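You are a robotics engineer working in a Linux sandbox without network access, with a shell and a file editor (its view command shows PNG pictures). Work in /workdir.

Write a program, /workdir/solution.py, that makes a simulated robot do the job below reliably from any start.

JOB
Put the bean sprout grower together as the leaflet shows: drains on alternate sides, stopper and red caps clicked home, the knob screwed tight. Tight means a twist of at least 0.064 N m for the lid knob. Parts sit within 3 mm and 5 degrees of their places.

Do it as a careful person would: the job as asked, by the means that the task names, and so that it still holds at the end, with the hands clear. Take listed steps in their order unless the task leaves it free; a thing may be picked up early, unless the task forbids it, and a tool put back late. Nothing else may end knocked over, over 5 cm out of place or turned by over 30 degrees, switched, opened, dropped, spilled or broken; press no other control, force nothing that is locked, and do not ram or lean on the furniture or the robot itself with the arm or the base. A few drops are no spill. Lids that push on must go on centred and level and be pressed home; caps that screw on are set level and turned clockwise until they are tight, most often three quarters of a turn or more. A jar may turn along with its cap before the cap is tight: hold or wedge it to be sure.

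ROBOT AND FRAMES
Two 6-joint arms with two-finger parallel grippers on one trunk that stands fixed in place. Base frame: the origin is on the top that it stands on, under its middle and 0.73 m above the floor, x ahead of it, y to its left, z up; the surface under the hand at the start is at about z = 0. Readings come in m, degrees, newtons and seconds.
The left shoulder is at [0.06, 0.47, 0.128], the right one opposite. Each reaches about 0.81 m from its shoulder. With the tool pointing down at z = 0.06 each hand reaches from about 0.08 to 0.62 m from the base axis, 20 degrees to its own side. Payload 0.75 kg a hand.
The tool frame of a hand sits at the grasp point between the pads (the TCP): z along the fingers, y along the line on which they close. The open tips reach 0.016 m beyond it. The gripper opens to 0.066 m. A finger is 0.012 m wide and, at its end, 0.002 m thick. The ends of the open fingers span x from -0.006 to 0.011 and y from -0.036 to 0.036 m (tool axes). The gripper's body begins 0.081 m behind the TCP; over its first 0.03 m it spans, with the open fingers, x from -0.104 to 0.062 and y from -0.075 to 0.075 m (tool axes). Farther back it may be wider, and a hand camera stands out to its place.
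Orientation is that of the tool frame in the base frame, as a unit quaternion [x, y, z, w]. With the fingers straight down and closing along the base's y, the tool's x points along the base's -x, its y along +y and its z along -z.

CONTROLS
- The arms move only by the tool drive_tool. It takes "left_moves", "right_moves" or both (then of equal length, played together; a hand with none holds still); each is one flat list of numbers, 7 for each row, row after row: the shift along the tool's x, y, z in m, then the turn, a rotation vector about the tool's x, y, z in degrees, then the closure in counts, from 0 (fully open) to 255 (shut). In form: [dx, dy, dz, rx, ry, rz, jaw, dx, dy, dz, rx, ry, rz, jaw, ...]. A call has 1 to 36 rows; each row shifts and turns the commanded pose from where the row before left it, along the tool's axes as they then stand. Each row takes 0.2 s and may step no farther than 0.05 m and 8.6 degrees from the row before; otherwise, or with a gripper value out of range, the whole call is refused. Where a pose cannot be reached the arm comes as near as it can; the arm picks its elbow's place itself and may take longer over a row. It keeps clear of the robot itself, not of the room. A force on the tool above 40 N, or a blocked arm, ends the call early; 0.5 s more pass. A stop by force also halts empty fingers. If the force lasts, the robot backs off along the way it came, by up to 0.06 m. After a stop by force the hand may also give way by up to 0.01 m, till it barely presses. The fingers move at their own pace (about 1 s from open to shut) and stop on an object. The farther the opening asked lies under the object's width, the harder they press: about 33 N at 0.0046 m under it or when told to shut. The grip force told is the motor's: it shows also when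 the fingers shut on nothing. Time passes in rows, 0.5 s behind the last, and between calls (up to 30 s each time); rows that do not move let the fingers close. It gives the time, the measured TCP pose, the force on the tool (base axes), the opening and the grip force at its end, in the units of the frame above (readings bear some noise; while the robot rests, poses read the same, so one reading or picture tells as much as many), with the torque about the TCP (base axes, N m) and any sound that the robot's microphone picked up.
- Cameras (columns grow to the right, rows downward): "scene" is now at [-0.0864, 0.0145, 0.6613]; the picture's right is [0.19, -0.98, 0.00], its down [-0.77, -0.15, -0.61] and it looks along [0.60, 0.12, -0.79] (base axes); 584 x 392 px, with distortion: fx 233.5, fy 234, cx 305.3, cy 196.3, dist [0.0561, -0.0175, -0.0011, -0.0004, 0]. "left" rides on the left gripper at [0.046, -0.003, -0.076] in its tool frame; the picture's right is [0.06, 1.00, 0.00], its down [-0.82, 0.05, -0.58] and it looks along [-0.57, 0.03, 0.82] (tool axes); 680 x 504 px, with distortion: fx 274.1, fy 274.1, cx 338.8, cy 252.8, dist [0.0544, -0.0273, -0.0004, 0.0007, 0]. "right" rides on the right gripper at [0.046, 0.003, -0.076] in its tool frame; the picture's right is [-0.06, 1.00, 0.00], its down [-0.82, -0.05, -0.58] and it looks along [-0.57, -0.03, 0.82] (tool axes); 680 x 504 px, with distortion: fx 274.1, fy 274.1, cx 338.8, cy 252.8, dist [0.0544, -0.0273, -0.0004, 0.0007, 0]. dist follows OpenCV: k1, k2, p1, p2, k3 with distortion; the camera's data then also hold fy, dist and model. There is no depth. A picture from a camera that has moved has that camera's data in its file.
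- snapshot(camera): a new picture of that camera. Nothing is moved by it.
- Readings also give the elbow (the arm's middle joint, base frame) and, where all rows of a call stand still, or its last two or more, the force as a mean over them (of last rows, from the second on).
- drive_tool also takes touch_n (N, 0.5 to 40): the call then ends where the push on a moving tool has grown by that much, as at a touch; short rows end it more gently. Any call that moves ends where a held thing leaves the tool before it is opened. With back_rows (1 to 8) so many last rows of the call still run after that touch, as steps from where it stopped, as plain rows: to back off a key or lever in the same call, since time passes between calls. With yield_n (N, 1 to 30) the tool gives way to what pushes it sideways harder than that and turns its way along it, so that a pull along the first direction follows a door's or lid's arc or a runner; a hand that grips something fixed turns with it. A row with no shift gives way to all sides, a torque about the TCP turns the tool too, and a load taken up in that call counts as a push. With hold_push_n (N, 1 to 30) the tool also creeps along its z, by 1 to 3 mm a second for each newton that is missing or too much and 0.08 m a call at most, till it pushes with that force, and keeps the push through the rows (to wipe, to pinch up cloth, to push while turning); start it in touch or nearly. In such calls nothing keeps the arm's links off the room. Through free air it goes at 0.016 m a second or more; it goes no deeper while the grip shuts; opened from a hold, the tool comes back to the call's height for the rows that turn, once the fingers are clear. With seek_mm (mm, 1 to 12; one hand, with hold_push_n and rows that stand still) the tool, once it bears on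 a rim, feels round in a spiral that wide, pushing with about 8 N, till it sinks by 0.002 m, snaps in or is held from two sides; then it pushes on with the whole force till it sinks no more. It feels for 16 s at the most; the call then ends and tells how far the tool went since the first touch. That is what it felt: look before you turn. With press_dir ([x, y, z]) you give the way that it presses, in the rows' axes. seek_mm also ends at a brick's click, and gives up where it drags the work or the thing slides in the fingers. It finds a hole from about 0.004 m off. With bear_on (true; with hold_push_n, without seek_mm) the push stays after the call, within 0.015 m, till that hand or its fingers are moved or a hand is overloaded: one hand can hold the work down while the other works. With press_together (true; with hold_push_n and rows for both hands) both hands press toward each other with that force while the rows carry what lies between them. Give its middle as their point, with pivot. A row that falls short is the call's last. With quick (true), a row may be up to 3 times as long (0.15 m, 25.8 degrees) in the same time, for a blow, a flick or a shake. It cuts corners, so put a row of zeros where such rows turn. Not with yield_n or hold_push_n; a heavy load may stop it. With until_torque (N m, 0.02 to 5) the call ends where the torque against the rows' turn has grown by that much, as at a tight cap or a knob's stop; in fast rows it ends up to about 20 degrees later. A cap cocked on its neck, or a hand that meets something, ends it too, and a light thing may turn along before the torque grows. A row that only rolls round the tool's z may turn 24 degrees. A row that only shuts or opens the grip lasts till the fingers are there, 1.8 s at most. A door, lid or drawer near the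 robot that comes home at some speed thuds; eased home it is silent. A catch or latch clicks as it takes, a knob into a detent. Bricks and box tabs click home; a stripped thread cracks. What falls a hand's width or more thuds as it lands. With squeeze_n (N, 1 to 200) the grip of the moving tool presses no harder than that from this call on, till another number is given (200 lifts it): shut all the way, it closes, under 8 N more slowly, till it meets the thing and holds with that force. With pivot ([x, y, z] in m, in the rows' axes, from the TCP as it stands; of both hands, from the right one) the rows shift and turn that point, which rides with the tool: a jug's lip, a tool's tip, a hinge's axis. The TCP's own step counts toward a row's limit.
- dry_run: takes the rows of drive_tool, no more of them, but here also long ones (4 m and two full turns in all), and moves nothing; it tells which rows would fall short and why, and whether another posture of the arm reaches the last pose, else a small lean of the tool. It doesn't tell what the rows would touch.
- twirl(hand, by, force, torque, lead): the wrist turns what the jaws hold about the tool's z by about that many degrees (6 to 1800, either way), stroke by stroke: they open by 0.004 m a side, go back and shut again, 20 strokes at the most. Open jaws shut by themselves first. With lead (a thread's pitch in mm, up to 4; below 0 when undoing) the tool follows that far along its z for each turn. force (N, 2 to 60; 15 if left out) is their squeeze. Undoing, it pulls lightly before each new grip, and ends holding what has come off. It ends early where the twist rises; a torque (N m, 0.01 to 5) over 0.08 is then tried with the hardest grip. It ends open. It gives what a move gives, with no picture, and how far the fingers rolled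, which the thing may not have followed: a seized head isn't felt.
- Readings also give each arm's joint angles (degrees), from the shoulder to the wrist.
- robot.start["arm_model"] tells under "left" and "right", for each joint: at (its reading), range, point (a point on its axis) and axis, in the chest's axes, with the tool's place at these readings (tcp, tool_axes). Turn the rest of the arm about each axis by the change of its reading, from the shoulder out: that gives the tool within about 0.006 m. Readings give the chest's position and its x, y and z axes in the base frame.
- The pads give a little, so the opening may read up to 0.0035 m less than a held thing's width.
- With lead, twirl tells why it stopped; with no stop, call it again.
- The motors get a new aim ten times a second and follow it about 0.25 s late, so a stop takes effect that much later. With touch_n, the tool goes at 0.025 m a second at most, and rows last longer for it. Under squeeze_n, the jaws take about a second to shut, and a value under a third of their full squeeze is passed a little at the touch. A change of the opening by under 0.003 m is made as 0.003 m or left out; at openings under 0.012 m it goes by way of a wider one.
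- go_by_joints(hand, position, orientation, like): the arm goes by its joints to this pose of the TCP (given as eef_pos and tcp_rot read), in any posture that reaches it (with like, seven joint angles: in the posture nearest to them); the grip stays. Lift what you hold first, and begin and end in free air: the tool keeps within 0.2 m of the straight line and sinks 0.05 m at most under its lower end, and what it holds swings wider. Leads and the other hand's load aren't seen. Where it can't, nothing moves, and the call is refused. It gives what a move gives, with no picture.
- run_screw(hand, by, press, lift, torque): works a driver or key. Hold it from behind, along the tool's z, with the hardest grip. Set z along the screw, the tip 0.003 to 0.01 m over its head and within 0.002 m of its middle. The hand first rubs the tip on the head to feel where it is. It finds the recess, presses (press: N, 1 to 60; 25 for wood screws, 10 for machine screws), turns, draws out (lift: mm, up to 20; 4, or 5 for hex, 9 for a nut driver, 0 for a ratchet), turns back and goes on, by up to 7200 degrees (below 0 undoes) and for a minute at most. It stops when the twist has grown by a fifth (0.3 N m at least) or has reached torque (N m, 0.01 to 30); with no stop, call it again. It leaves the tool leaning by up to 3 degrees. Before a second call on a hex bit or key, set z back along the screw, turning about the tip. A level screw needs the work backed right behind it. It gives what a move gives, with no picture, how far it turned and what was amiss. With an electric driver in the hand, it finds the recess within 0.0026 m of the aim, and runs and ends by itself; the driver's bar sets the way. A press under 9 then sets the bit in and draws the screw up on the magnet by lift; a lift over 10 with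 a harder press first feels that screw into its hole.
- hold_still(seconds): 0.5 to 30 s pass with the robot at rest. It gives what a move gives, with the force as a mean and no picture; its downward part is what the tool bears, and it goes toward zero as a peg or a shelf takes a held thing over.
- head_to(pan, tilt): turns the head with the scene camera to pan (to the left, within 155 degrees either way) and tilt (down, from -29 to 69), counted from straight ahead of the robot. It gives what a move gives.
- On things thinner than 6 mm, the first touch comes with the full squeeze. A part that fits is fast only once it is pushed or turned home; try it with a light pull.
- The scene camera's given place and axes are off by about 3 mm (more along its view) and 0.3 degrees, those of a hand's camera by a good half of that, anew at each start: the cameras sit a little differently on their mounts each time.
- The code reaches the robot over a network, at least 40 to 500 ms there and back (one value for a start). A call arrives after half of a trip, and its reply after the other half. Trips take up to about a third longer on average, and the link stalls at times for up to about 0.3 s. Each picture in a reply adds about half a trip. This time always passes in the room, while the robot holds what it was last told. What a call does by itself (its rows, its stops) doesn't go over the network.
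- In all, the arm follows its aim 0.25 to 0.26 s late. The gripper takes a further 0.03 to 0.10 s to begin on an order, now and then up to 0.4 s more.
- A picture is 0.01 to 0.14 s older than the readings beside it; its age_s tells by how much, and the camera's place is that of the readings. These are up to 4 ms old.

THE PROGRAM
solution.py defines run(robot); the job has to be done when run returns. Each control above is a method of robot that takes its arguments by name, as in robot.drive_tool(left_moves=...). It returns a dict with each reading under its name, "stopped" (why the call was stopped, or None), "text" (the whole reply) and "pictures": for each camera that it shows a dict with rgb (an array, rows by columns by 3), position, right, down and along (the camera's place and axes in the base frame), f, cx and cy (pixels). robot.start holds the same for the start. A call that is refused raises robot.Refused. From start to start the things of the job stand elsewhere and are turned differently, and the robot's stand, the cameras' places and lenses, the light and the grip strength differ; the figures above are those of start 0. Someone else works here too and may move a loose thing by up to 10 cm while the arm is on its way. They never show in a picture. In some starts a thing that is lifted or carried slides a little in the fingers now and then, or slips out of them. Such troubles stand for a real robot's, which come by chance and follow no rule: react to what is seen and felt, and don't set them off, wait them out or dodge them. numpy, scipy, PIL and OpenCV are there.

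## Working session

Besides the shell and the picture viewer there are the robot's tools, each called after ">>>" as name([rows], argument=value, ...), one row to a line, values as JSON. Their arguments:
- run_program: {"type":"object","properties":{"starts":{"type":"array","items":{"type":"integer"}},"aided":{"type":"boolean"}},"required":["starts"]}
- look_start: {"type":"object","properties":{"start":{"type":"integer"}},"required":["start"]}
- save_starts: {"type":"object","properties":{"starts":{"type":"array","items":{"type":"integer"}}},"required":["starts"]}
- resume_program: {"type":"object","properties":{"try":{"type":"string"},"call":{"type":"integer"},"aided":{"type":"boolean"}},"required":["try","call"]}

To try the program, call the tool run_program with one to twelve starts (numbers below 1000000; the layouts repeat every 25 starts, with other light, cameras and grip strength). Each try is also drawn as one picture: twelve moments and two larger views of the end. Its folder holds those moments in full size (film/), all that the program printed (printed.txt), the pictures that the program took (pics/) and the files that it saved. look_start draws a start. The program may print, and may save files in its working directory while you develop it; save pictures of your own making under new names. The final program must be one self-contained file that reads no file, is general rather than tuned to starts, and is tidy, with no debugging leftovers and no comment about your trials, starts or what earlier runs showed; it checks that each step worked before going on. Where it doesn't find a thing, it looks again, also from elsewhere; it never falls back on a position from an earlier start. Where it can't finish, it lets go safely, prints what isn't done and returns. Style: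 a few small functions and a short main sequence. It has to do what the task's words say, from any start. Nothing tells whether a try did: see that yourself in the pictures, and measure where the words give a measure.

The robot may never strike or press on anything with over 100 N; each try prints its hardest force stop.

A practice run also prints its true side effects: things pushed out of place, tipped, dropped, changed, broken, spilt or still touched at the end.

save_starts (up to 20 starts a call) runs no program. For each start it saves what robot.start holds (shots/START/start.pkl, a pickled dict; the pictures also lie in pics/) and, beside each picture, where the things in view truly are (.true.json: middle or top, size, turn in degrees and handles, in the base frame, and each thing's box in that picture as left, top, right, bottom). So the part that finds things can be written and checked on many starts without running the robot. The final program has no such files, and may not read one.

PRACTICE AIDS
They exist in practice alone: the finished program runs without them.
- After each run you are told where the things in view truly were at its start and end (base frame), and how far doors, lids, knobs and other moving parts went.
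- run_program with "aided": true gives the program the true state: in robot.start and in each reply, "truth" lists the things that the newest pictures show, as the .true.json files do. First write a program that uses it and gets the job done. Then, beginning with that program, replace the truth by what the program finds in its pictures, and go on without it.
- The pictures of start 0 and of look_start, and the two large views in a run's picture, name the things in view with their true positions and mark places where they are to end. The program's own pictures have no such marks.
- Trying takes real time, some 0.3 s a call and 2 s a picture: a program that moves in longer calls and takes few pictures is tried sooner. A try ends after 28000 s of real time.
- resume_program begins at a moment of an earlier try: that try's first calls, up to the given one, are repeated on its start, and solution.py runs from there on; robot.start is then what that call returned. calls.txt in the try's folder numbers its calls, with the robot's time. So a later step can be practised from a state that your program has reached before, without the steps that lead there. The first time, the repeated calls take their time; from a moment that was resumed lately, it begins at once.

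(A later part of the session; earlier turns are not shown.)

```bash
cd /workdir; cat runs/009*/printed.txt; cat runs/009*/calls.txt | tr '\n' ';' | cut -c1-900
```

```text
plan 0.0 [430.09 171.08   0.     0.     0.   -86.48] [-60.5    0.    36.   127.28 127.28  -0.  ] 0.3289728220000008
  find green tray [-0.26  0.61  1.2   0.31 -0.23 -0.04] share 0.96 count 141 score 0.70
  at grip [-0.53  0.46  0.97  0.08 -0.09  0.15]
  closed 2.1 [-0.07  0.58 -0.92  0.07  0.02  0.17]
  lifted 2.1
  find basin [ 0.75  0.88 -0.65  0.34 -0.02 -0.05] share 0.93 count 215 score 0.14
  find green tray [ 1.81  0.26  1.56  0.7   0.04 -0.29] share 0.88 count 136 score 0.12
34   rel goal [ 1.37 -0.1  14.71  0.55  0.35 -0.37] ([256.0, 0.0, 83.0], -108.0, 1, [0.06, 0.106]) ([257.0, 0.0, 28.0], -108.0, 0, [0.0, 0.055])
OFF (0, 0, 0)
  find green tray [-0.13  0.22 -0.09  0.01  0.04  0.15] share 0.83 count 133 score 0.09
41   rel goal [-0.79 -0.   10.63 -0.12  0.34  0.05] ([257.0, 2.0, 79.0], -108.0, 1, [0.056, 0.102]) ([257.0, 0.0, 28.0], -108.0, 0, [0.0, 0.055])
  tool err [ 0.37  0.75  2.71  0.11 -0.05  0.28]
  find green tray [ 0.04 -0.44 -0.18 -0.02 -0.13 -0.13] share 0.81 count 135 score 0.06
43   rel goal [ 0.41  0.31  2.53  0.09 -0.18  0.16] ([257.0, 1.0, 71.0], -108.0, 0, [0.049, 0.093]) ([257.0, 0.0, 28.0], -108.0, 0, [0.0, 0.055])
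  find basin [-0.31  0.07 -0.34  0.03  0.04  0.07] share 0.75 count 61 score 0.02
OFF (1.5, 0, 0)
  find green tray [-0.16  0.22 -0.02 -0.08  0.08 -0.05] share 0.87 count 136 score 0.11
51   rel goal [ 1.56 -0.95 12.1  -0.22 -0.07 -0.23] ([255.0, 0.0, 80.0], -108.0, 0, [0.058, 0.103]) ([257.0, 0.0, 28.0], -108.0, 0, [0.0, 0.055])
  tool err [-0.37  0.79  2.45  0.22  0.2   0.12]
  find green tray [ 0.12 -0.17  0.26 -0.05 -0.25 -0.13] share 0.82 count 136 score 0.07
56   rel goal [ 1.26  0.62  2.7   0.17 -0.05 -0.  ] ([256.0, 0.0, 71.0], -108.0, 0, [0.049, 0.093]) ([257.0, 0.0, 28.0], -108.0, 0, [0.0, 0.055])
  find basin [-0.27  0.29 -0.29  0.05  0.02  0.1 ] share 0.74 count 60 score 0.01
OFF (0, 2, 0)
  find green tray [ 0.11  0.    0.5   0.02 -0.04 -0.02] share 0.79 count 126 score 0.09
62   rel goal [ 0.34  2.06 12.18  0.11  0.08 -0.01] ([258.0, 0.0, 80.0], -108.0, 0, [0.058, 0.102]) ([257.0, 0.0, 28.0], -108.0, 0, [0.0, 0.055])
  tool err [ 0.46 -0.56  3.7   0.13 -0.38  0.  ]
  find green tray [ 0.08 -0.14 -0.75 -0.05  0.23  0.06] share 0.78 count 132 score 0.06
65   rel goal [ 0.54  1.3   2.94  0.08 -0.15  0.06] ([257.0, 1.0, 71.0], -108.0, 0, [0.049, 0.093]) ([257.0, 0.0, 28.0], -108.0, 0, [0.0, 0.055])
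  find basin [-0.35  0.18 -0.13  0.07  0.03  0.08] share 0.75 count 60 score 0.01
OFF (3, 0, 0)
  find green tray [-0.05 -0.21 -0.32  0.13  0.11 -0.09] share 0.81 count 127 score 0.09
69   rel goal [ 2.64  0.86 11.6   0.2   0.34  0.1 ] ([256.0, -2.0, 80.0], -108.0, 0, [0.057, 0.102]) ([257.0, 0.0, 28.0], -108.0, 0, [0.0, 0.055])
  tool err [-0.14  0.49  3.22  0.13 -0.27  0.01]
  find green tray [ 1.17 -0.03  2.84 -0.   -2.83 -0.13] share 0.82 count 132 score 0.11
74   rel goal [ 4.01  0.46  6.06  0.13 -3.1  -0.12] ([256.0, -1.0, 74.0], -108.0, 3, [0.049, 0.099]) ([257.0, 0.0, 28.0], -108.0, 0, [0.0, 0.055])
  find basin [-0.39  0.12 -0.33  0.06 -0.02  0.12] share 0.74 count 60 score 0.02
OFF (0, 0, 2)
  find green tray [-0.11  0.07  0.06 -0.16 -0.23  0.14] share 0.85 count 131 score 0.13
78   rel goal [-0.29 -0.19 11.84 -0.32 -0.37  2.13] ([256.0, 2.0, 80.0], -106.0, 1, [0.057, 0.103]) ([257.0, 0.0, 28.0], -108.0, 0, [0.0, 0.055])
  tool err [ 0.82  2.14  3.55  0.46 -0.65 -0.07]
  find green tray [ 0.71 -0.89  1.8  -0.1  -1.6  -0.68] share 0.81 count 132 score 0.10
80   rel goal [ 1.47  1.29  5.35  0.4  -2.24  1.25] ([257.0, 0.0, 73.0], -107.0, 2, [0.049, 0.098]) ([257.0, 0.0, 28.0], -108.0, 0, [0.0, 0.055])
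  find basin [-0.4   0.14 -0.47  0.05 -0.01  0.11] share 0.75 count 61 score 0.01
OFF (0, 0, 0)
  find green tray [ 0.02  0.1  -0.01 -0.    0.08 -0.19] share 0.86 count 135 score 0.11
86   rel goal [ 0.1  -0.22 11.45 -0.06  0.14 -0.27] ([256.0, 1.0, 79.0], -108.0, 0, [0.057, 0.102]) ([257.0, 0.0, 28.0], -108.0, 0, [0.0, 0.055])
  tool err [ 0.27  0.93  3.27  0.22 -0.46  0.33]
  find green tray [-0.16 -0.5  -0.41 -0.04  0.31 -0.06] share 0.83 count 137 score 0.06
88   rel goal [ 0.12  0.43  2.86  0.18 -0.15  0.26] ([257.0, 1.0, 71.0], -108.0, 0, [0.049, 0.093]) ([257.0, 0.0, 28.0], -108.0, 0, [0.0, 0.055])
  find basin [-0.4   0.12 -0.22  0.04 -0.01  0.25] share 0.75 count 60 score 0.01
  find green tray [ 0.29  0.22  2.74 -0.04 -0.18  0.37] share 0.79 count 143 score 0.08
([257.0, 1.0, 71.0], -108.0, 0, [0.049, 0.093])
1 1.3 s head_to;2 4.1 s drive_tool;3 6.9 s drive_tool;4 7.2 s snapshot;5 13.2 s drive_tool;6 13.5 s snapshot;7 19.5 s drive_tool;8 19.8 s snapshot;9 23.9 s drive_tool;10 24.1 s snapshot;11 28.2 s drive_tool;12 28.4 s snapshot;13 32.3 s drive_tool;14 34.6 s drive_tool;15 34.9 s snapshot;16 41.3 s drive_tool;17 41.5 s snapshot;18 47.7 s drive_tool;19 47.9 s snapshot;20 53.6 s drive_tool;21 53.9 s snapshot;22 60.8 s drive_tool;23 68.0 s drive_tool;24 73.7 s drive_tool;25 74.0 s snapshot;26 75.8 s drive_tool;27 77.5 s drive_tool;28 78.6 s drive_tool;29 80.0 s drive_tool;30 81.5 s drive_tool;31 81.8 s snapshot;32 82.2 s snapshot;33 84.9 s drive_tool;34 85.1 s snapshot;35 85.6 s snapshot;36 86.9 s drive_tool;37 88.1 s drive_tool;38 89.2 s drive_tool;39 90.4 s drive_tool;40 91.5 s drive_tool;41 91.8 s snapshot;42 93.8 s drive_tool;43 94.0 s snapshot;44 94.5 s snapshot;45 96.1 s drive_tool;46 97
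```

```bash
cd /workdir; ls -la . src dev runs; wc -l src/*.py
```

```text
.:
total 84
drwxr-xr-x  8 agent agent  4096 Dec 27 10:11 .
drwxr-xr-x 22 root  root   4096 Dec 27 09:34 ..
drwxr-xr-x  2 agent agent  4096 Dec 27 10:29 dev
drwxr-xr-x  2 agent agent  4096 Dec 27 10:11 pics
drwxr-xr-x  9 agent agent  4096 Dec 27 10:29 runs
drwxr-xr-x 27 agent agent  4096 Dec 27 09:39 shots
-rw-r--r--  1 agent agent 49045 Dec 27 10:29 solution.py
drwxr-xr-x  2 agent agent  4096 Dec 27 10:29 src
drwxr-xr-x  3 agent agent  4096 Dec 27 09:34 start0

dev:
total 352
drwxr-xr-x 2 agent agent   4096 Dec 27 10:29 .
drwxr-xr-x 8 agent agent   4096 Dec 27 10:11 ..
-rw-r--r-- 1 agent agent   2794 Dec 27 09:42 base.py
-rw-r--r-- 1 agent agent    306 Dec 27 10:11 build.py
-rw-r--r-- 1 agent agent   1048 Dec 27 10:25 c1.py
-rw-r--r-- 1 agent agent    635 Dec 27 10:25 c2.py
-rw-r--r-- 1 agent agent    777 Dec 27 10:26 c3.py
-rw-r--r-- 1 agent agent   1537 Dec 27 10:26 c4.py
-rw-r--r-- 1 agent agent    427 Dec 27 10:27 c5.py
-rw-r--r-- 1 agent agent  10407 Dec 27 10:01 cal006.pkl
-rw-r--r-- 1 agent agent   2929 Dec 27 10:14 cal5.pkl
-rw-r--r-- 1 agent agent   1904 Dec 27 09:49 camL.pkl
-rw-r--r-- 1 agent agent   1418 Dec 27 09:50 camR.pkl
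-rw-r--r-- 1 agent agent   6475 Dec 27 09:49 geo.py
-rw-r--r-- 1 agent agent   1347 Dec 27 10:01 kin.py
-rw-r--r-- 1 agent agent    838 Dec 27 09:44 lg.py
-rw-r--r-- 1 agent agent   1998 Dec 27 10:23 logger.py
-rw-r--r-- 1 agent agent   8433 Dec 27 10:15 places.pkl
-rw-r--r-- 1 agent agent    968 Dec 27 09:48 t1.py
-rw-r--r-- 1 agent agent   1730 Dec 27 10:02 t10.py
-rw-r--r-- 1 agent agent   1502 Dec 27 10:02 t11.py
-rw-r--r-- 1 agent agent   2005 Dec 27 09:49 t2.py
-rw-r--r-- 1 agent agent   1844 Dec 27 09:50 t3.py
-rw-r--r-- 1 agent agent   1313 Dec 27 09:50 t4.py
-rw-r--r-- 1 agent agent   1238 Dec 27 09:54 t5.py
-rw-r--r-- 1 agent agent    981 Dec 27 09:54 t6.py
-rw-r--r-- 1 agent agent    559 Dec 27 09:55 t7.py
-rw-r--r-- 1 agent agent    576 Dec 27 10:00 t8.py
-rw-r--r-- 1 agent agent   1669 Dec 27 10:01 t9.py
-rw-r--r-- 1 agent agent    843 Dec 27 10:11 v1.py
-rw-r--r-- 1 agent agent   1229 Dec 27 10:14 v2.py
-rw-r--r-- 1 agent agent    761 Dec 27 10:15 v3.py
-rw-r--r-- 1 agent agent    643 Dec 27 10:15 v4.py
-rw-r--r-- 1 agent agent 184612 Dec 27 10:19 v5.pkl
-rw-r--r-- 1 agent agent   2212 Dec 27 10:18 v5.py
-rw-r--r-- 1 agent agent   2606 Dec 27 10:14 vis.py
-rw-r--r-- 1 agent agent   1327 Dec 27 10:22 x1.py
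-rw-r--r-- 1 agent agent   1668 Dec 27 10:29 x2.py

runs:
total 36
drwxr-xr-x 9 agent agent 4096 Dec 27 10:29 .
drwxr-xr-x 8 agent agent 4096 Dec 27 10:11 ..
drwxr-xr-x 3 agent agent 4096 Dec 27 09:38 002_start1
drwxr-xr-x 4 agent agent 4096 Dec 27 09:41 004_start4
drwxr-xr-x 4 agent agent 4096 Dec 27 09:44 005_start4
drwxr-xr-x 4 agent agent 4096 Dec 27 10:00 006_start4
drwxr-xr-x 4 agent agent 4096 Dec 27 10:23 007_start4
drwxr-xr-x 4 agent agent 4096 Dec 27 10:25 008_start4
drwxr-xr-x 4 agent agent 4096 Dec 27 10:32 009_start4

src:
total 64
drwxr-xr-x 2 agent agent  4096 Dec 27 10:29 .
drwxr-xr-x 8 agent agent  4096 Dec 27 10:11 ..
-rw-r--r-- 1 agent agent  1268 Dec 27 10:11 a_geometry.py
-rw-r--r-- 1 agent agent  7175 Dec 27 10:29 b_shapes.py
-rw-r--r-- 1 agent agent 13377 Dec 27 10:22 c_vision.py
-rw-r--r-- 1 agent agent  6137 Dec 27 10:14 d_kinematics.py
-rw-r--r-- 1 agent agent  5569 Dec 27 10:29 e_arm.py
-rw-r--r-- 1 agent agent  8163 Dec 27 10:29 f_bench.py
-rw-r--r-- 1 agent agent  3690 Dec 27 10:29 g_job.py
   52 src/a_geometry.py
  148 src/b_shapes.py
  272 src/c_vision.py
  139 src/d_kinematics.py
  120 src/e_arm.py
  157 src/f_bench.py
   92 src/g_job.py
  980 total
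```

```bash
cd /workdir; cat src/a_geometry.py src/b_shapes.py src/c_vision.py
```

```text
"""Puts the bean sprout grower together. Lengths are in mm and angles in degrees."""
import itertools

import cv2
import numpy as np
from scipy.optimize import least_squares
from scipy.spatial.transform import Rotation

inv, norm = np.linalg.inv, np.linalg.norm


# ---------------------------------------------------------------- poses

def pose(x=0.0, y=0.0, z=0.0, rx=0.0, ry=0.0, rz=0.0):
    """The 4 x 4 matrix of a shift and a rotation vector."""
    T = np.eye(4)
    T[:3, :3] = cv2.Rodrigues(np.radians([rx, ry, rz]))[0]
    T[:3, 3] = x, y, z
    return T


def vector(T):
    """The shift and the rotation vector of a pose."""
    return np.r_[T[:3, 3], Rotation.from_matrix(T[:3, :3]).as_rotvec(degrees=True)]


def carry(T, points):
    return points @ T[:3, :3].T + T[:3, 3]


def yaw_of(T):
    return np.degrees(np.arctan2(T[1, 0] - T[0, 1], T[0, 0] + T[1, 1]))


def tilt_of(T):
    return np.degrees(np.arccos(np.clip(T[2, 2], -1, 1)))


def level(T, z=0.0):
    """The pose set upright at a height."""
    return pose(T[0, 3], T[1, 3], z, rz=yaw_of(T))


def apart(A, B):
    """The distance of two poses over the table."""
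    return norm(A[:2, 3] - B[:2, 3])


def wrap(angle, period=360):
    return (angle + period / 2) % period - period / 2


# ---------------------------------------------------------------- shapes

class Sweep:
    """A profile of (offset, height) corners, swept round a rounded rectangle."""

    def __init__(self, half, radius, profile, centre=(0, 0)):
        self.core = np.ones(2) * half - radius
        self.radius, self.centre = radius, np.array(centre, float)
        self.profile = np.array(profile, float)
        step = np.diff(self.profile, axis=0)
        self.faces = np.c_[step[:, 1], -step[:, 0]] / norm(step, axis=1)[:, None]

    def offset(self, P):
        d = abs(P[..., :2] - self.centre) - self.core
        return norm(np.maximum(d, 0), axis=-1) + np.minimum(d.max(-1), 0) - self.radius

    def distance(self, P):
        """How far points are from it; all that lies under its walls counts as solid."""
        offset, top = self.offset(P), self.profile[:, 1].max()
        if self.profile[-1, 1] < top:
            offset = np.maximum(offset, self.profile[-2, 0] - offset)
        d = np.stack([offset, P[..., 2] - top], -1)
        return norm(np.maximum(d, 0), axis=-1) + np.minimum(d.max(-1), 0)

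    def inside(self, P):
        offset = self.offset(P)
        hit = np.zeros(offset.shape, bool)
        for (o0, z0), (o1, z1) in zip(self.profile, self.profile[1:]):
            if z0 != z1:
                t = (P[..., 2] - z0) / (z1 - z0)
                hit ^= (t >= 0) & (t < 1) & (offset < o0 + t * (o1 - o0))
        return hit

    def outline(self):
        """Points of the rectangle's core and the outward normals there."""
        points, normals = [], []
        for k in range(4):
            out = np.array([np.cos(k * np.pi / 2), np.sin(k * np.pi / 2)])
            along = np.array([-out[1], out[0]])
            reach, length = self.core[k % 2], self.core[1 - k % 2]
            count = int(length / 2.2)
            for t in (np.arange(count) + 0.5) / max(count, 1) * 2 - 1:
                points.append(out * reach + along * length * t)
                normals.append(out)
            count = min(int(self.radius), 4 if length else 8)
            for a in (np.arange(count) + 0.5) / max(count, 1) * np.pi / 2:
                points.append(out * reach + along * length)
                normals.append(out * np.cos(a) + along * np.sin(a))
        return np.array(points) + self.centre, np.array(normals)

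    def rings(self):
        """For each convex corner of the profile: its points and the normals of both faces."""
        core, out = self.outline()
        ones = np.ones(len(core))
        for (offset, z), a, b in zip(self.profile[1:], self.faces, self.faces[1:]):
            if a[0] * b[1] - a[1] * b[0] > 0:
                yield (np.c_[core + out * (self.radius + offset), z * ones],
                       np.c_[out * a[0], a[1] * ones], np.c_[out * b[0], b[1] * ones],
                       np.c_[-out[:, 1], out[:, 0], 0 * ones],
                       ones * (min(a[0], b[0]) >= 0))

    def flanks(self, eye):
        """The upright outlines of the rounded corners as seen from the eye."""
        walls = [(a, b) for a, b in zip(self.profile, self.profile[1:])
                 if a[0] == b[0] and b[1] > a[1] + 2]
        for signs in itertools.product((-1, 1), repeat=2):
            axis = self.centre + self.core * signs
            view = eye[:2] - axis
            for ((offset, z0), (_, z1)), side in itertools.product(walls, (-1, 1)):
                radius = self.radius + offset
                angle = np.arctan2(view[1], view[0]) + side * np.arccos(min(1, radius / norm(view)))
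                out = np.array([np.cos(angle), np.sin(angle)])
                if norm(view) > 1.3 * radius and min(out * signs) > 0:
                    for z in np.linspace(z0, z1, 4 + int((z1 - z0) / 4))[1:-1]:
                        yield (*(axis + out * radius), z, 0, 0, 1, *-out, 0, 1)


class Shape:
    """A kind of part, with its origin under its middle and its x toward the drain or notch."""

    def __init__(self, name, colour, half, height, sweeps, handle=(), rim=9):
        self.name, self.colour, self.half, self.height = name, colour, half, height
        self.sweeps, self.handle, self.rim, self.round = sweeps, list(handle), rim, half < 20
        self.waist = np.mean([sweep.profile[:, 1].max() for sweep in sweeps]) * 0.6
        rings = [np.concatenate(column) for column in zip(*(r for s in sweeps for r in s.rings()))]
        points, a, b = rings[:3]
        free = ~self.inside(points + 0.5 * (a - b)) & ~self.inside(points + 0.5 * (b - a))
        self.ring = [column[free] for column in rings]

    def inside(self, P):
        return np.any([sweep.inside(P) for sweep in self.sweeps + self.handle], axis=0)

    def distance(self, P):
        return np.min([sweep.distance(P) for sweep in self.sweeps + self.handle], axis=0)

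    def edges(self, eye):
        """Rows of point, tangent, way to the lit side and whether it bounds the whole part."""
        points, a, b, tangent, outer = self.ring
        view = (eye - points) / norm(eye - points, axis=1)[:, None]
        fa, fb = (a * view).sum(1), (b * view).sum(1)
        contour = fa * fb < 0
        crease = (np.minimum(fa, fb) > 0.15) & (a[:, 2] > 0.99) & (abs(b[:, 2]) < 0.01)
        inward = np.where(contour[:, None], -(a + b), -b)
        rows = np.c_[points, tangent, inward, outer * contour][contour | crease]
        flanks = [row for sweep in self.sweeps for row in sweep.flanks(eye)]
        return np.vstack([rows] + flanks)


def block(z0, z1, bevel=0.0):
    """The profile of a plain block, with a bevel round its top."""
    top = [(0, z1 - bevel), (-bevel, z1)] if bevel else [(0, z1)]
    return [(-1, z0), (0, z0)] + top + [(-bevel - 1, z1)]


def tray_shape(name, colour):
    shell = Sweep(62, 12, [(-4, 0), (-4, 7.4), (0, 7.4), (0, 44), (-3, 44), (-3, 9), (-4, 9)])
    return Shape(name, colour, 62, 44, [shell], rim=3)


BASIN = Shape("basin", "cream", 68, 55, [
    Sweep(68, 18, [(-1, 0), (0, 0), (0, 55), (-8.7, 55), (-8.7, 12.6), (-10, 12.6)])])
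GREEN = tray_shape("green tray", "green")
BLUE = tray_shape("blue tray", "blue")
MESH = Shape("mesh", "white", 56, 24, [
    Sweep((39, 56), 0, block(0, 5.3), (-17, 0)),
    Sweep((17, 21.5), 0, block(0, 5.3), (39, 34.5)),
    Sweep((17, 21.5), 0, block(0, 5.3), (39, -34.5))], handle=[Sweep((18, 3.5), 0, block(5, 25))])
LID = Shape("lid", "green", 62, 36, [
    Sweep(62, 12, [(-4, 0), (-4, 6), (0, 6), (0, 10), (-2, 12), (-3, 12)])],
    handle=[Sweep(13, 13, block(12, 25)), Sweep(5, 5, block(24, 37))])
CAP = Shape("cap", "red", 9, 24, [Sweep(9, 9, block(0, 24, 2.5))])
KNOB = Shape("knob", "wood", 15, 25, [Sweep(15, 15, block(0, 25, 3))])
STOPPER = Shape("stopper", "black", 14, 34, [
    Sweep(8, 8, block(0, 10)), Sweep(14, 14, block(10, 13)), Sweep(6, 6, block(13, 34))])


class Fingers:
    """The room that a hand's fingers take, in its tool frame, with a margin."""

    def __init__(self, width):
        self.width = width

    def inside(self, P):
        depth, y = 19 - P[..., 2], abs(P[..., 1]) - self.width / 2
        return ((depth > 0) & (depth < 80) & (abs(P[..., 0] - 2) < 10 + 0.3 * depth)
                & (y > -1.5) & (y < 4 + 0.4 * depth))


# ---------------------------------------------------------------- vision

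TABLE_RGB = np.array([0.70, 0.55, 0.36], np.float32)
TINTS = {"white": lambda r, g, b: np.minimum(r, b),
         "cream": lambda r, g, b: np.minimum(r, b),
         "green": lambda r, g, b: 2.5 * np.maximum(g - np.maximum(0.9 * r, b), -0.03),
         "blue": lambda r, g, b: 2 * np.maximum(b - np.maximum(0.8 * r, 0.9 * g), -0.05),
         "red": lambda r, g, b: np.maximum(r - 1.3 * g, -0.03),
         "wood": lambda r, g, b: np.maximum(6 * (r - 1.1 * g - 0.26 * b) / (r + g + b + 0.2), -0.1),
         "black": lambda r, g, b: -np.maximum(r, g)}
HUES = {"white": lambda r, g, b: (b > 0.62 * r) & (r > 0.95 * g) & (r > 0.33),
        "cream": lambda r, g, b: (b > 0.565 * r) & (b < 0.8 * r) & (r > g) & (r > 0.3),
        "green": lambda r, g, b: (g > 1.1 * r) & (g > 1.15 * b),
        "blue": lambda r, g, b: (b > 1.2 * r) & (b > 1.1 * g) & (b > 0.1),
        "red": lambda r, g, b: (r > 1.75 * g) & (r > 0.2),
        "wood": lambda r, g, b: (r > 1.36 * g) & (r < 1.7 * g) & (r > 0.25),
        "black": lambda r, g, b: (g < 0.27) & (b > 0.72 * r) & (b > 0.72 * g) & (b < 1.35 * r)}


class Picture:
    """A picture whose colours are balanced on the table, and where it was taken from."""

    def __init__(self, shot, place, gains):
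        self.shot, self.place = shot, place
        self.rgb = shot["rgb"].astype(np.float32) / 255 * gains
        self.smooth = cv2.GaussianBlur(self.rgb, (0, 0), 0.7)
        self.size = np.array(self.rgb.shape[1::-1])
        self.tints = {}

    def project(self, P):
        """The pixels of points given in the camera's frame."""
        shot = self.shot
        z = np.maximum(P[..., 2], 1)
        x, y = P[..., 0] / z, P[..., 1] / z
        k1, k2, p1, p2 = shot["dist"][:4]
        r = np.minimum(x * x + y * y, 2.6)
        d = 1 + k1 * r + k2 * r * r
        return np.stack([shot["f"] * (x * d + 2 * p1 * x * y + p2 * (r + 2 * x * x)) + shot["cx"],
                         shot["fy"] * (y * d + p1 * (r + 2 * y * y) + 2 * p2 * x * y) + shot["cy"]], -1)

    def pixels(self, P):
        return self.project(carry(inv(self.place), P))

    def shows(self, uv, margin=4):
        return ((uv > margin) & (uv < self.size - 1 - margin)).all(-1)

    def tint(self, colour, closing=1):
        """An image that is high where a colour is well lit, with holes up to a size closed."""
        if (colour, closing) not in self.tints:
            image = TINTS[colour](*cv2.split(self.smooth))
            disc = cv2.getStructuringElement(cv2.MORPH_ELLIPSE, (closing, closing))
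            self.tints[colour, closing] = cv2.morphologyEx(image, cv2.MORPH_CLOSE, disc)
        return self.tints[colour, closing]

    def has(self, colour, uv):
        """Whether the pixels are of a colour."""
        return HUES[colour](*np.moveaxis(sample(self.smooth, uv), -1, 0))


def sample(image, uv):
    flat = uv.reshape(-1, uv.shape[-2], 2).astype(np.float32)
    values = cv2.remap(image, flat, None, cv2.INTER_LINEAR, borderMode=cv2.BORDER_REPLICATE)
    return values.reshape(uv.shape[:-1] + image.shape[2:])


def camera_place(shot):
    """Where the robot reckons that a picture was taken from."""
    T = pose(*np.multiply(shot["position"], 1000))
    T[:3, :3] = Rotation.from_matrix(np.c_[shot["right"], shot["down"], shot["along"]]).as_matrix()
    return T


def table_gains(shot):
    """The channel gains that give the table its usual colour."""
    picture = Picture(shot, camera_place(shot), 1)
    uv = picture.pixels(np.mgrid[80:500:6, -400:400:6, 0:1].reshape(3, -1).T)
    rgb = sample(picture.rgb, uv[picture.shows(uv)]) + 0.01
    wooden = (rgb[:, 0] > 1.25 * rgb[:, 2]) & (rgb[:, 0] > rgb[:, 1]) & (rgb[:, 0] < 1.7 * rgb[:, 1])
    return TABLE_RGB / np.median(rgb[wooden], axis=0)


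def hidden(points, eye, solids):
    """Which points have one of the (shape, pose) solids between them and the eye."""
    length = norm(eye - points, axis=1)
    way = (eye - points) / length[:, None]
    hit = np.zeros(len(points), bool)
    for shape, T in solids:
        nearest = ((T[:3, 3] - points) * way).sum(1)
        near = (norm(np.cross(T[:3, 3] - points, way), axis=1) < 115) & (nearest > -100) & ~hit
        if near.any():
            steps = np.maximum(nearest[near] - 100, 1.5)[:, None] + np.arange(0, 200, 2.5)
            steps = np.minimum(steps, length[near, None] - 10)
            path = points[near, None] + way[near, None] * steps[..., None]
            hit[near] = shape.inside(carry(inv(T), path)).any(1)
    return hit


def seen_edges(picture, shape, T, solids):
    """A part's edge points in view, their pixels' normals toward its lit side and the outer ones."""
    eye, view = picture.place[:3, 3], inv(picture.place) @ T
    rows = shape.edges(carry(inv(T), eye))
    points, tangent, inward, outer = rows[:, :3], rows[:, 3:6], rows[:, 6:9], rows[:, 9] > 0
    uv = picture.project(carry(view, points))
    along = picture.project(carry(view, points + 0.1 * tangent)) - uv
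    normal = np.c_[along[:, 1], -along[:, 0]] / (norm(along, axis=1)[:, None] + 1e-9)
    normal *= np.sign(((picture.project(carry(view, points + 0.1 * inward)) - uv) * normal).sum(1))[:, None]
    keep = picture.shows(uv) & (carry(view, points)[:, 2] > 30)
    keep &= outer | (shape.rim * scale_at(picture, T) > 3.5)
    keep[keep] = ~hidden(carry(T, (points - 0.3 * inward)[keep]), eye, [(shape, T)] + solids)
    return points[keep], normal[keep], outer[keep]


def scale_at(picture, T):
    """Pixels per mm at a pose."""
    return picture.shot["f"] / max((inv(picture.place) @ T)[2, 3], 40)


def tint_for(picture, shape, T):
    closing = 2 * int(4.5 * scale_at(picture, T) + 0.5) + 1 if shape is MESH else 1
    return picture.tint(shape.colour, closing)


def shifted(points, steps):
    """The points under each of many poses, given as vectors."""
    turns = Rotation.from_rotvec(steps[:, 3:], degrees=True).as_matrix()
    return points @ turns.transpose(0, 2, 1) + steps[:, None, :3]


def contrast(image, uv, normal, width):
    """How clearly the image steps up across each point, from -1 to 1."""
    if width > 1.5:
        image = cv2.blur(image, (2 * int(width * 0.7) + 1,) * 2)
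    step = sample(image, uv + width * normal) - sample(image, uv - width * normal)
    return step / (abs(step) + 0.1)


def anneal(score, spread, reach):
    """The best of random steps within a spread, drawn ever closer; reach is their size in pixels."""
    random = np.random.default_rng(0)
    best, size = np.zeros((1, 6)), 1.0
    while True:
        steps = best[random.integers(len(best), size=500)] + size * random.normal(size=(500, 6))
        steps = np.r_[best, steps]
        values = score(steps * spread, max(1.5, 0.6 * size * reach)) - 0.002 * (steps ** 2).sum(1)
        best = steps[np.argsort(-values)[:12]]
        size *= 0.6
        if size * reach < 0.6:
            return best[0] * spread


def align(picture, parts, frame, spread, solids):
    """The move, within a spread about a frame, that lays the parts' outlines on the picture's."""
    outlines, reach = [], 0
    for shape, T in parts:
        points, normal, outer = seen_edges(picture, shape, T, solids)
        if outer.sum() >= 10:
            points = carry(inv(frame) @ T, points[outer])
            outlines.append((tint_for(picture, shape, T), points, normal[outer]))
            lever = np.radians(max(spread[3:])) * norm(points, axis=1).mean()
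            reach = max(reach, scale_at(picture, T) * max(*spread[:3], lever))
    if not outlines:
        return np.eye(4)
    view = inv(picture.place) @ frame

    def score(steps, width):
        values = []
        for image, points, normal in outlines:
            use = slice(None, None, 1 + len(points) * len(outlines) // 150)
            uv = picture.project(carry(view, shifted(points[use], steps)))
            values.append(contrast(image, uv, normal[use], width))
        return np.hstack(values).mean(1)

    return frame @ pose(*anneal(score, spread, reach)) @ inv(frame)


def slopes_across(image, uv, normal, reach):
    """The image's slope along each normal, every half pixel within a reach."""
    line = uv[:, None] + np.arange(-reach - 1, reach + 1.01, 0.5)[:, None] * normal[:, None]
    along = np.c_[-normal[:, 1], normal[:, 0]][:, None]
    values = sum(sample(image, line + k * along) for k in (-1, 0, 1)) / 3
    return values[:, 2:] - values[:, :-2]


def find_steps(picture, shape, T, edges, reach, sharp=False):
    """How far along its normal each edge point finds its step in the picture, and how strong that is."""
    points, normal, outer = edges
    uv = picture.pixels(carry(T, points))
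    if sharp and shape is not MESH:
        slope = norm(slopes_across(picture.smooth, uv, normal, reach), axis=2)
    else:
        slope = slopes_across(tint_for(picture, shape, T), uv, normal, reach)
        slope[~outer] = slopes_across(picture.smooth, uv, normal, reach)[~outer].sum(2)
    d = np.arange(-reach, reach + 0.01, 0.5)
    a, b, c = slope[:, :-2], slope[:, 1:-1], slope[:, 2:]
    peaks = b * (b >= a) * (b > c) * np.exp(-0.5 * (d / reach) ** 2)
    i, k = np.arange(len(uv)), peaks.argmax(1)
    bend = np.minimum(a - 2 * b + c, -1e-6)
    return d[k] + 0.25 * np.clip((a - c) / bend, -2, 2)[i, k], peaks[i, k]


class Fit:
    """A part's pose as a picture shows it.

    share is the part of its edges in view that agree, count their number, and score how well
    edges and colour together bear it out."""

    def __init__(self, T, cov, share=0.0, count=0, score=0.0):
        self.T, self.cov, self.share, self.count, self.score = T, cov, share, count, score


def refine(picture, shape, T, prior, spread, solids):
    """Fits a part's edges to a fraction of a pixel, starting at T and keeping near the prior."""
    pull = np.diag(np.r_[spread, 0.2] ** -2.0)
    for k, reach in enumerate((3, 2, 2, 1.5, 1.5)):
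        if k in (0, 2):
            edges = points, normal, outer = seen_edges(picture, shape, T, solids)
        if outer.sum() < 10:
            return Fit(prior, np.diag(spread ** 2))
        offset, strength = find_steps(picture, shape, T, edges, reach, sharp=k > 1)
        uv = picture.project(carry(inv(picture.place) @ T, shifted(points, 0.01 * np.eye(7, 6, -1))))
        slopes = np.c_[((uv[1:] - uv[0]) * normal).sum(2).T * 100, np.ones(len(points))]
        trust = np.clip(strength / 0.04, 0, 1) ** 2 / 0.6 ** 2
        away, step = np.r_[vector(inv(prior) @ T), 0], np.zeros(7)
        for _ in range(5):
            weighted = slopes.T * trust / (1 + ((offset - slopes @ step) / (0.4 * reach)) ** 2) ** 2
            step = np.linalg.solve(weighted @ slopes + pull, weighted @ offset - pull @ away)
        T = T @ pose(*step[:6])
    offset, strength = find_steps(picture, shape, T, edges, 1.5)
    agree = (abs(offset) < 1.2) & (strength > 0.012)
    uv, normal = picture.pixels(carry(T, points[outer])), normal[outer]
    score = (agree.mean() * contrast(tint_for(picture, shape, T), uv, normal, 1.5).mean()
             * picture.has(shape.colour, uv + normal * max(2, 2 * scale_at(picture, T))).mean())
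    return Fit(T, inv(weighted @ slopes + pull)[:6, :6], agree.mean(), agree.sum(), score)


def locate(picture, shape, prior, spread, solids=()):
    """Finds a part near a prior pose; spread is the doubt about it along and about its axes."""
    spread, solids = np.array(spread, float), list(solids)
    T = align(picture, [(shape, prior)], prior, spread, solids) @ prior
    return refine(picture, shape, T, prior, spread, solids)


def blobs(picture, shape, count):
    """The likeliest places on the table for a part of this size and colour."""
    step, half = (2 if shape.round else 4), shape.half
    grid = np.moveaxis(np.mgrid[-20:600:step, -600:600:step, 0:1][..., 0], 0, -1) + [0, 0, shape.waist]
    uv = picture.pixels(grid)
    top_view = (picture.has(shape.colour, uv) & picture.shows(uv)).astype(np.float32)
    x, y = np.mgrid[-28:29, -28:29] * step
    yaws, scores = np.radians(np.arange(0, 90, 90 if shape.round else 10)), []
    for c, s in zip(np.cos(yaws), np.sin(yaws)):
        out = (np.hypot(x, y) if shape.round else np.maximum(abs(c * x + s * y), abs(c * y - s * x))) - half
        inner, outer = (out > -25) & (out < 0), (out > 6) & (out < 18)
        scores.append(cv2.filter2D(top_view, -1, inner / inner.sum() - outer / outer.sum()))
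    best = np.max(scores, axis=0)
    for _ in range(count):
        i, j = np.unravel_index(best.argmax(), best.shape)
        if best[i, j] > 0.2:
            yield pose(*grid[i, j, :2], rz=np.degrees(yaws[np.argmax([score[i, j] for score in scores])]))
        best[norm(grid - grid[i, j], axis=2) < 1.3 * half + 4] = 0


def search(picture, shape, solids):
    """All parts of a kind that the picture shows standing on the table, the clearest first."""
    spread = (4, 4, 0.7, 0.3, 0.3, 0.1) if shape.round else (8, 8, 2, 0.3, 0.3, 6)
    turns = (0, 90, 180, 270) if shape is MESH else (0,)
    fits = [max((locate(picture, shape, T @ pose(rz=turn), spread, solids) for turn in turns),
                key=lambda fit: fit.score) for T in blobs(picture, shape, 6)]
    least = (0.13 if shape is STOPPER else 0.22, 20 if shape.round else 60)
    return sorted((f for f in fits if f.score > least[0] and f.count > least[1]), key=lambda f: -f.score)
```

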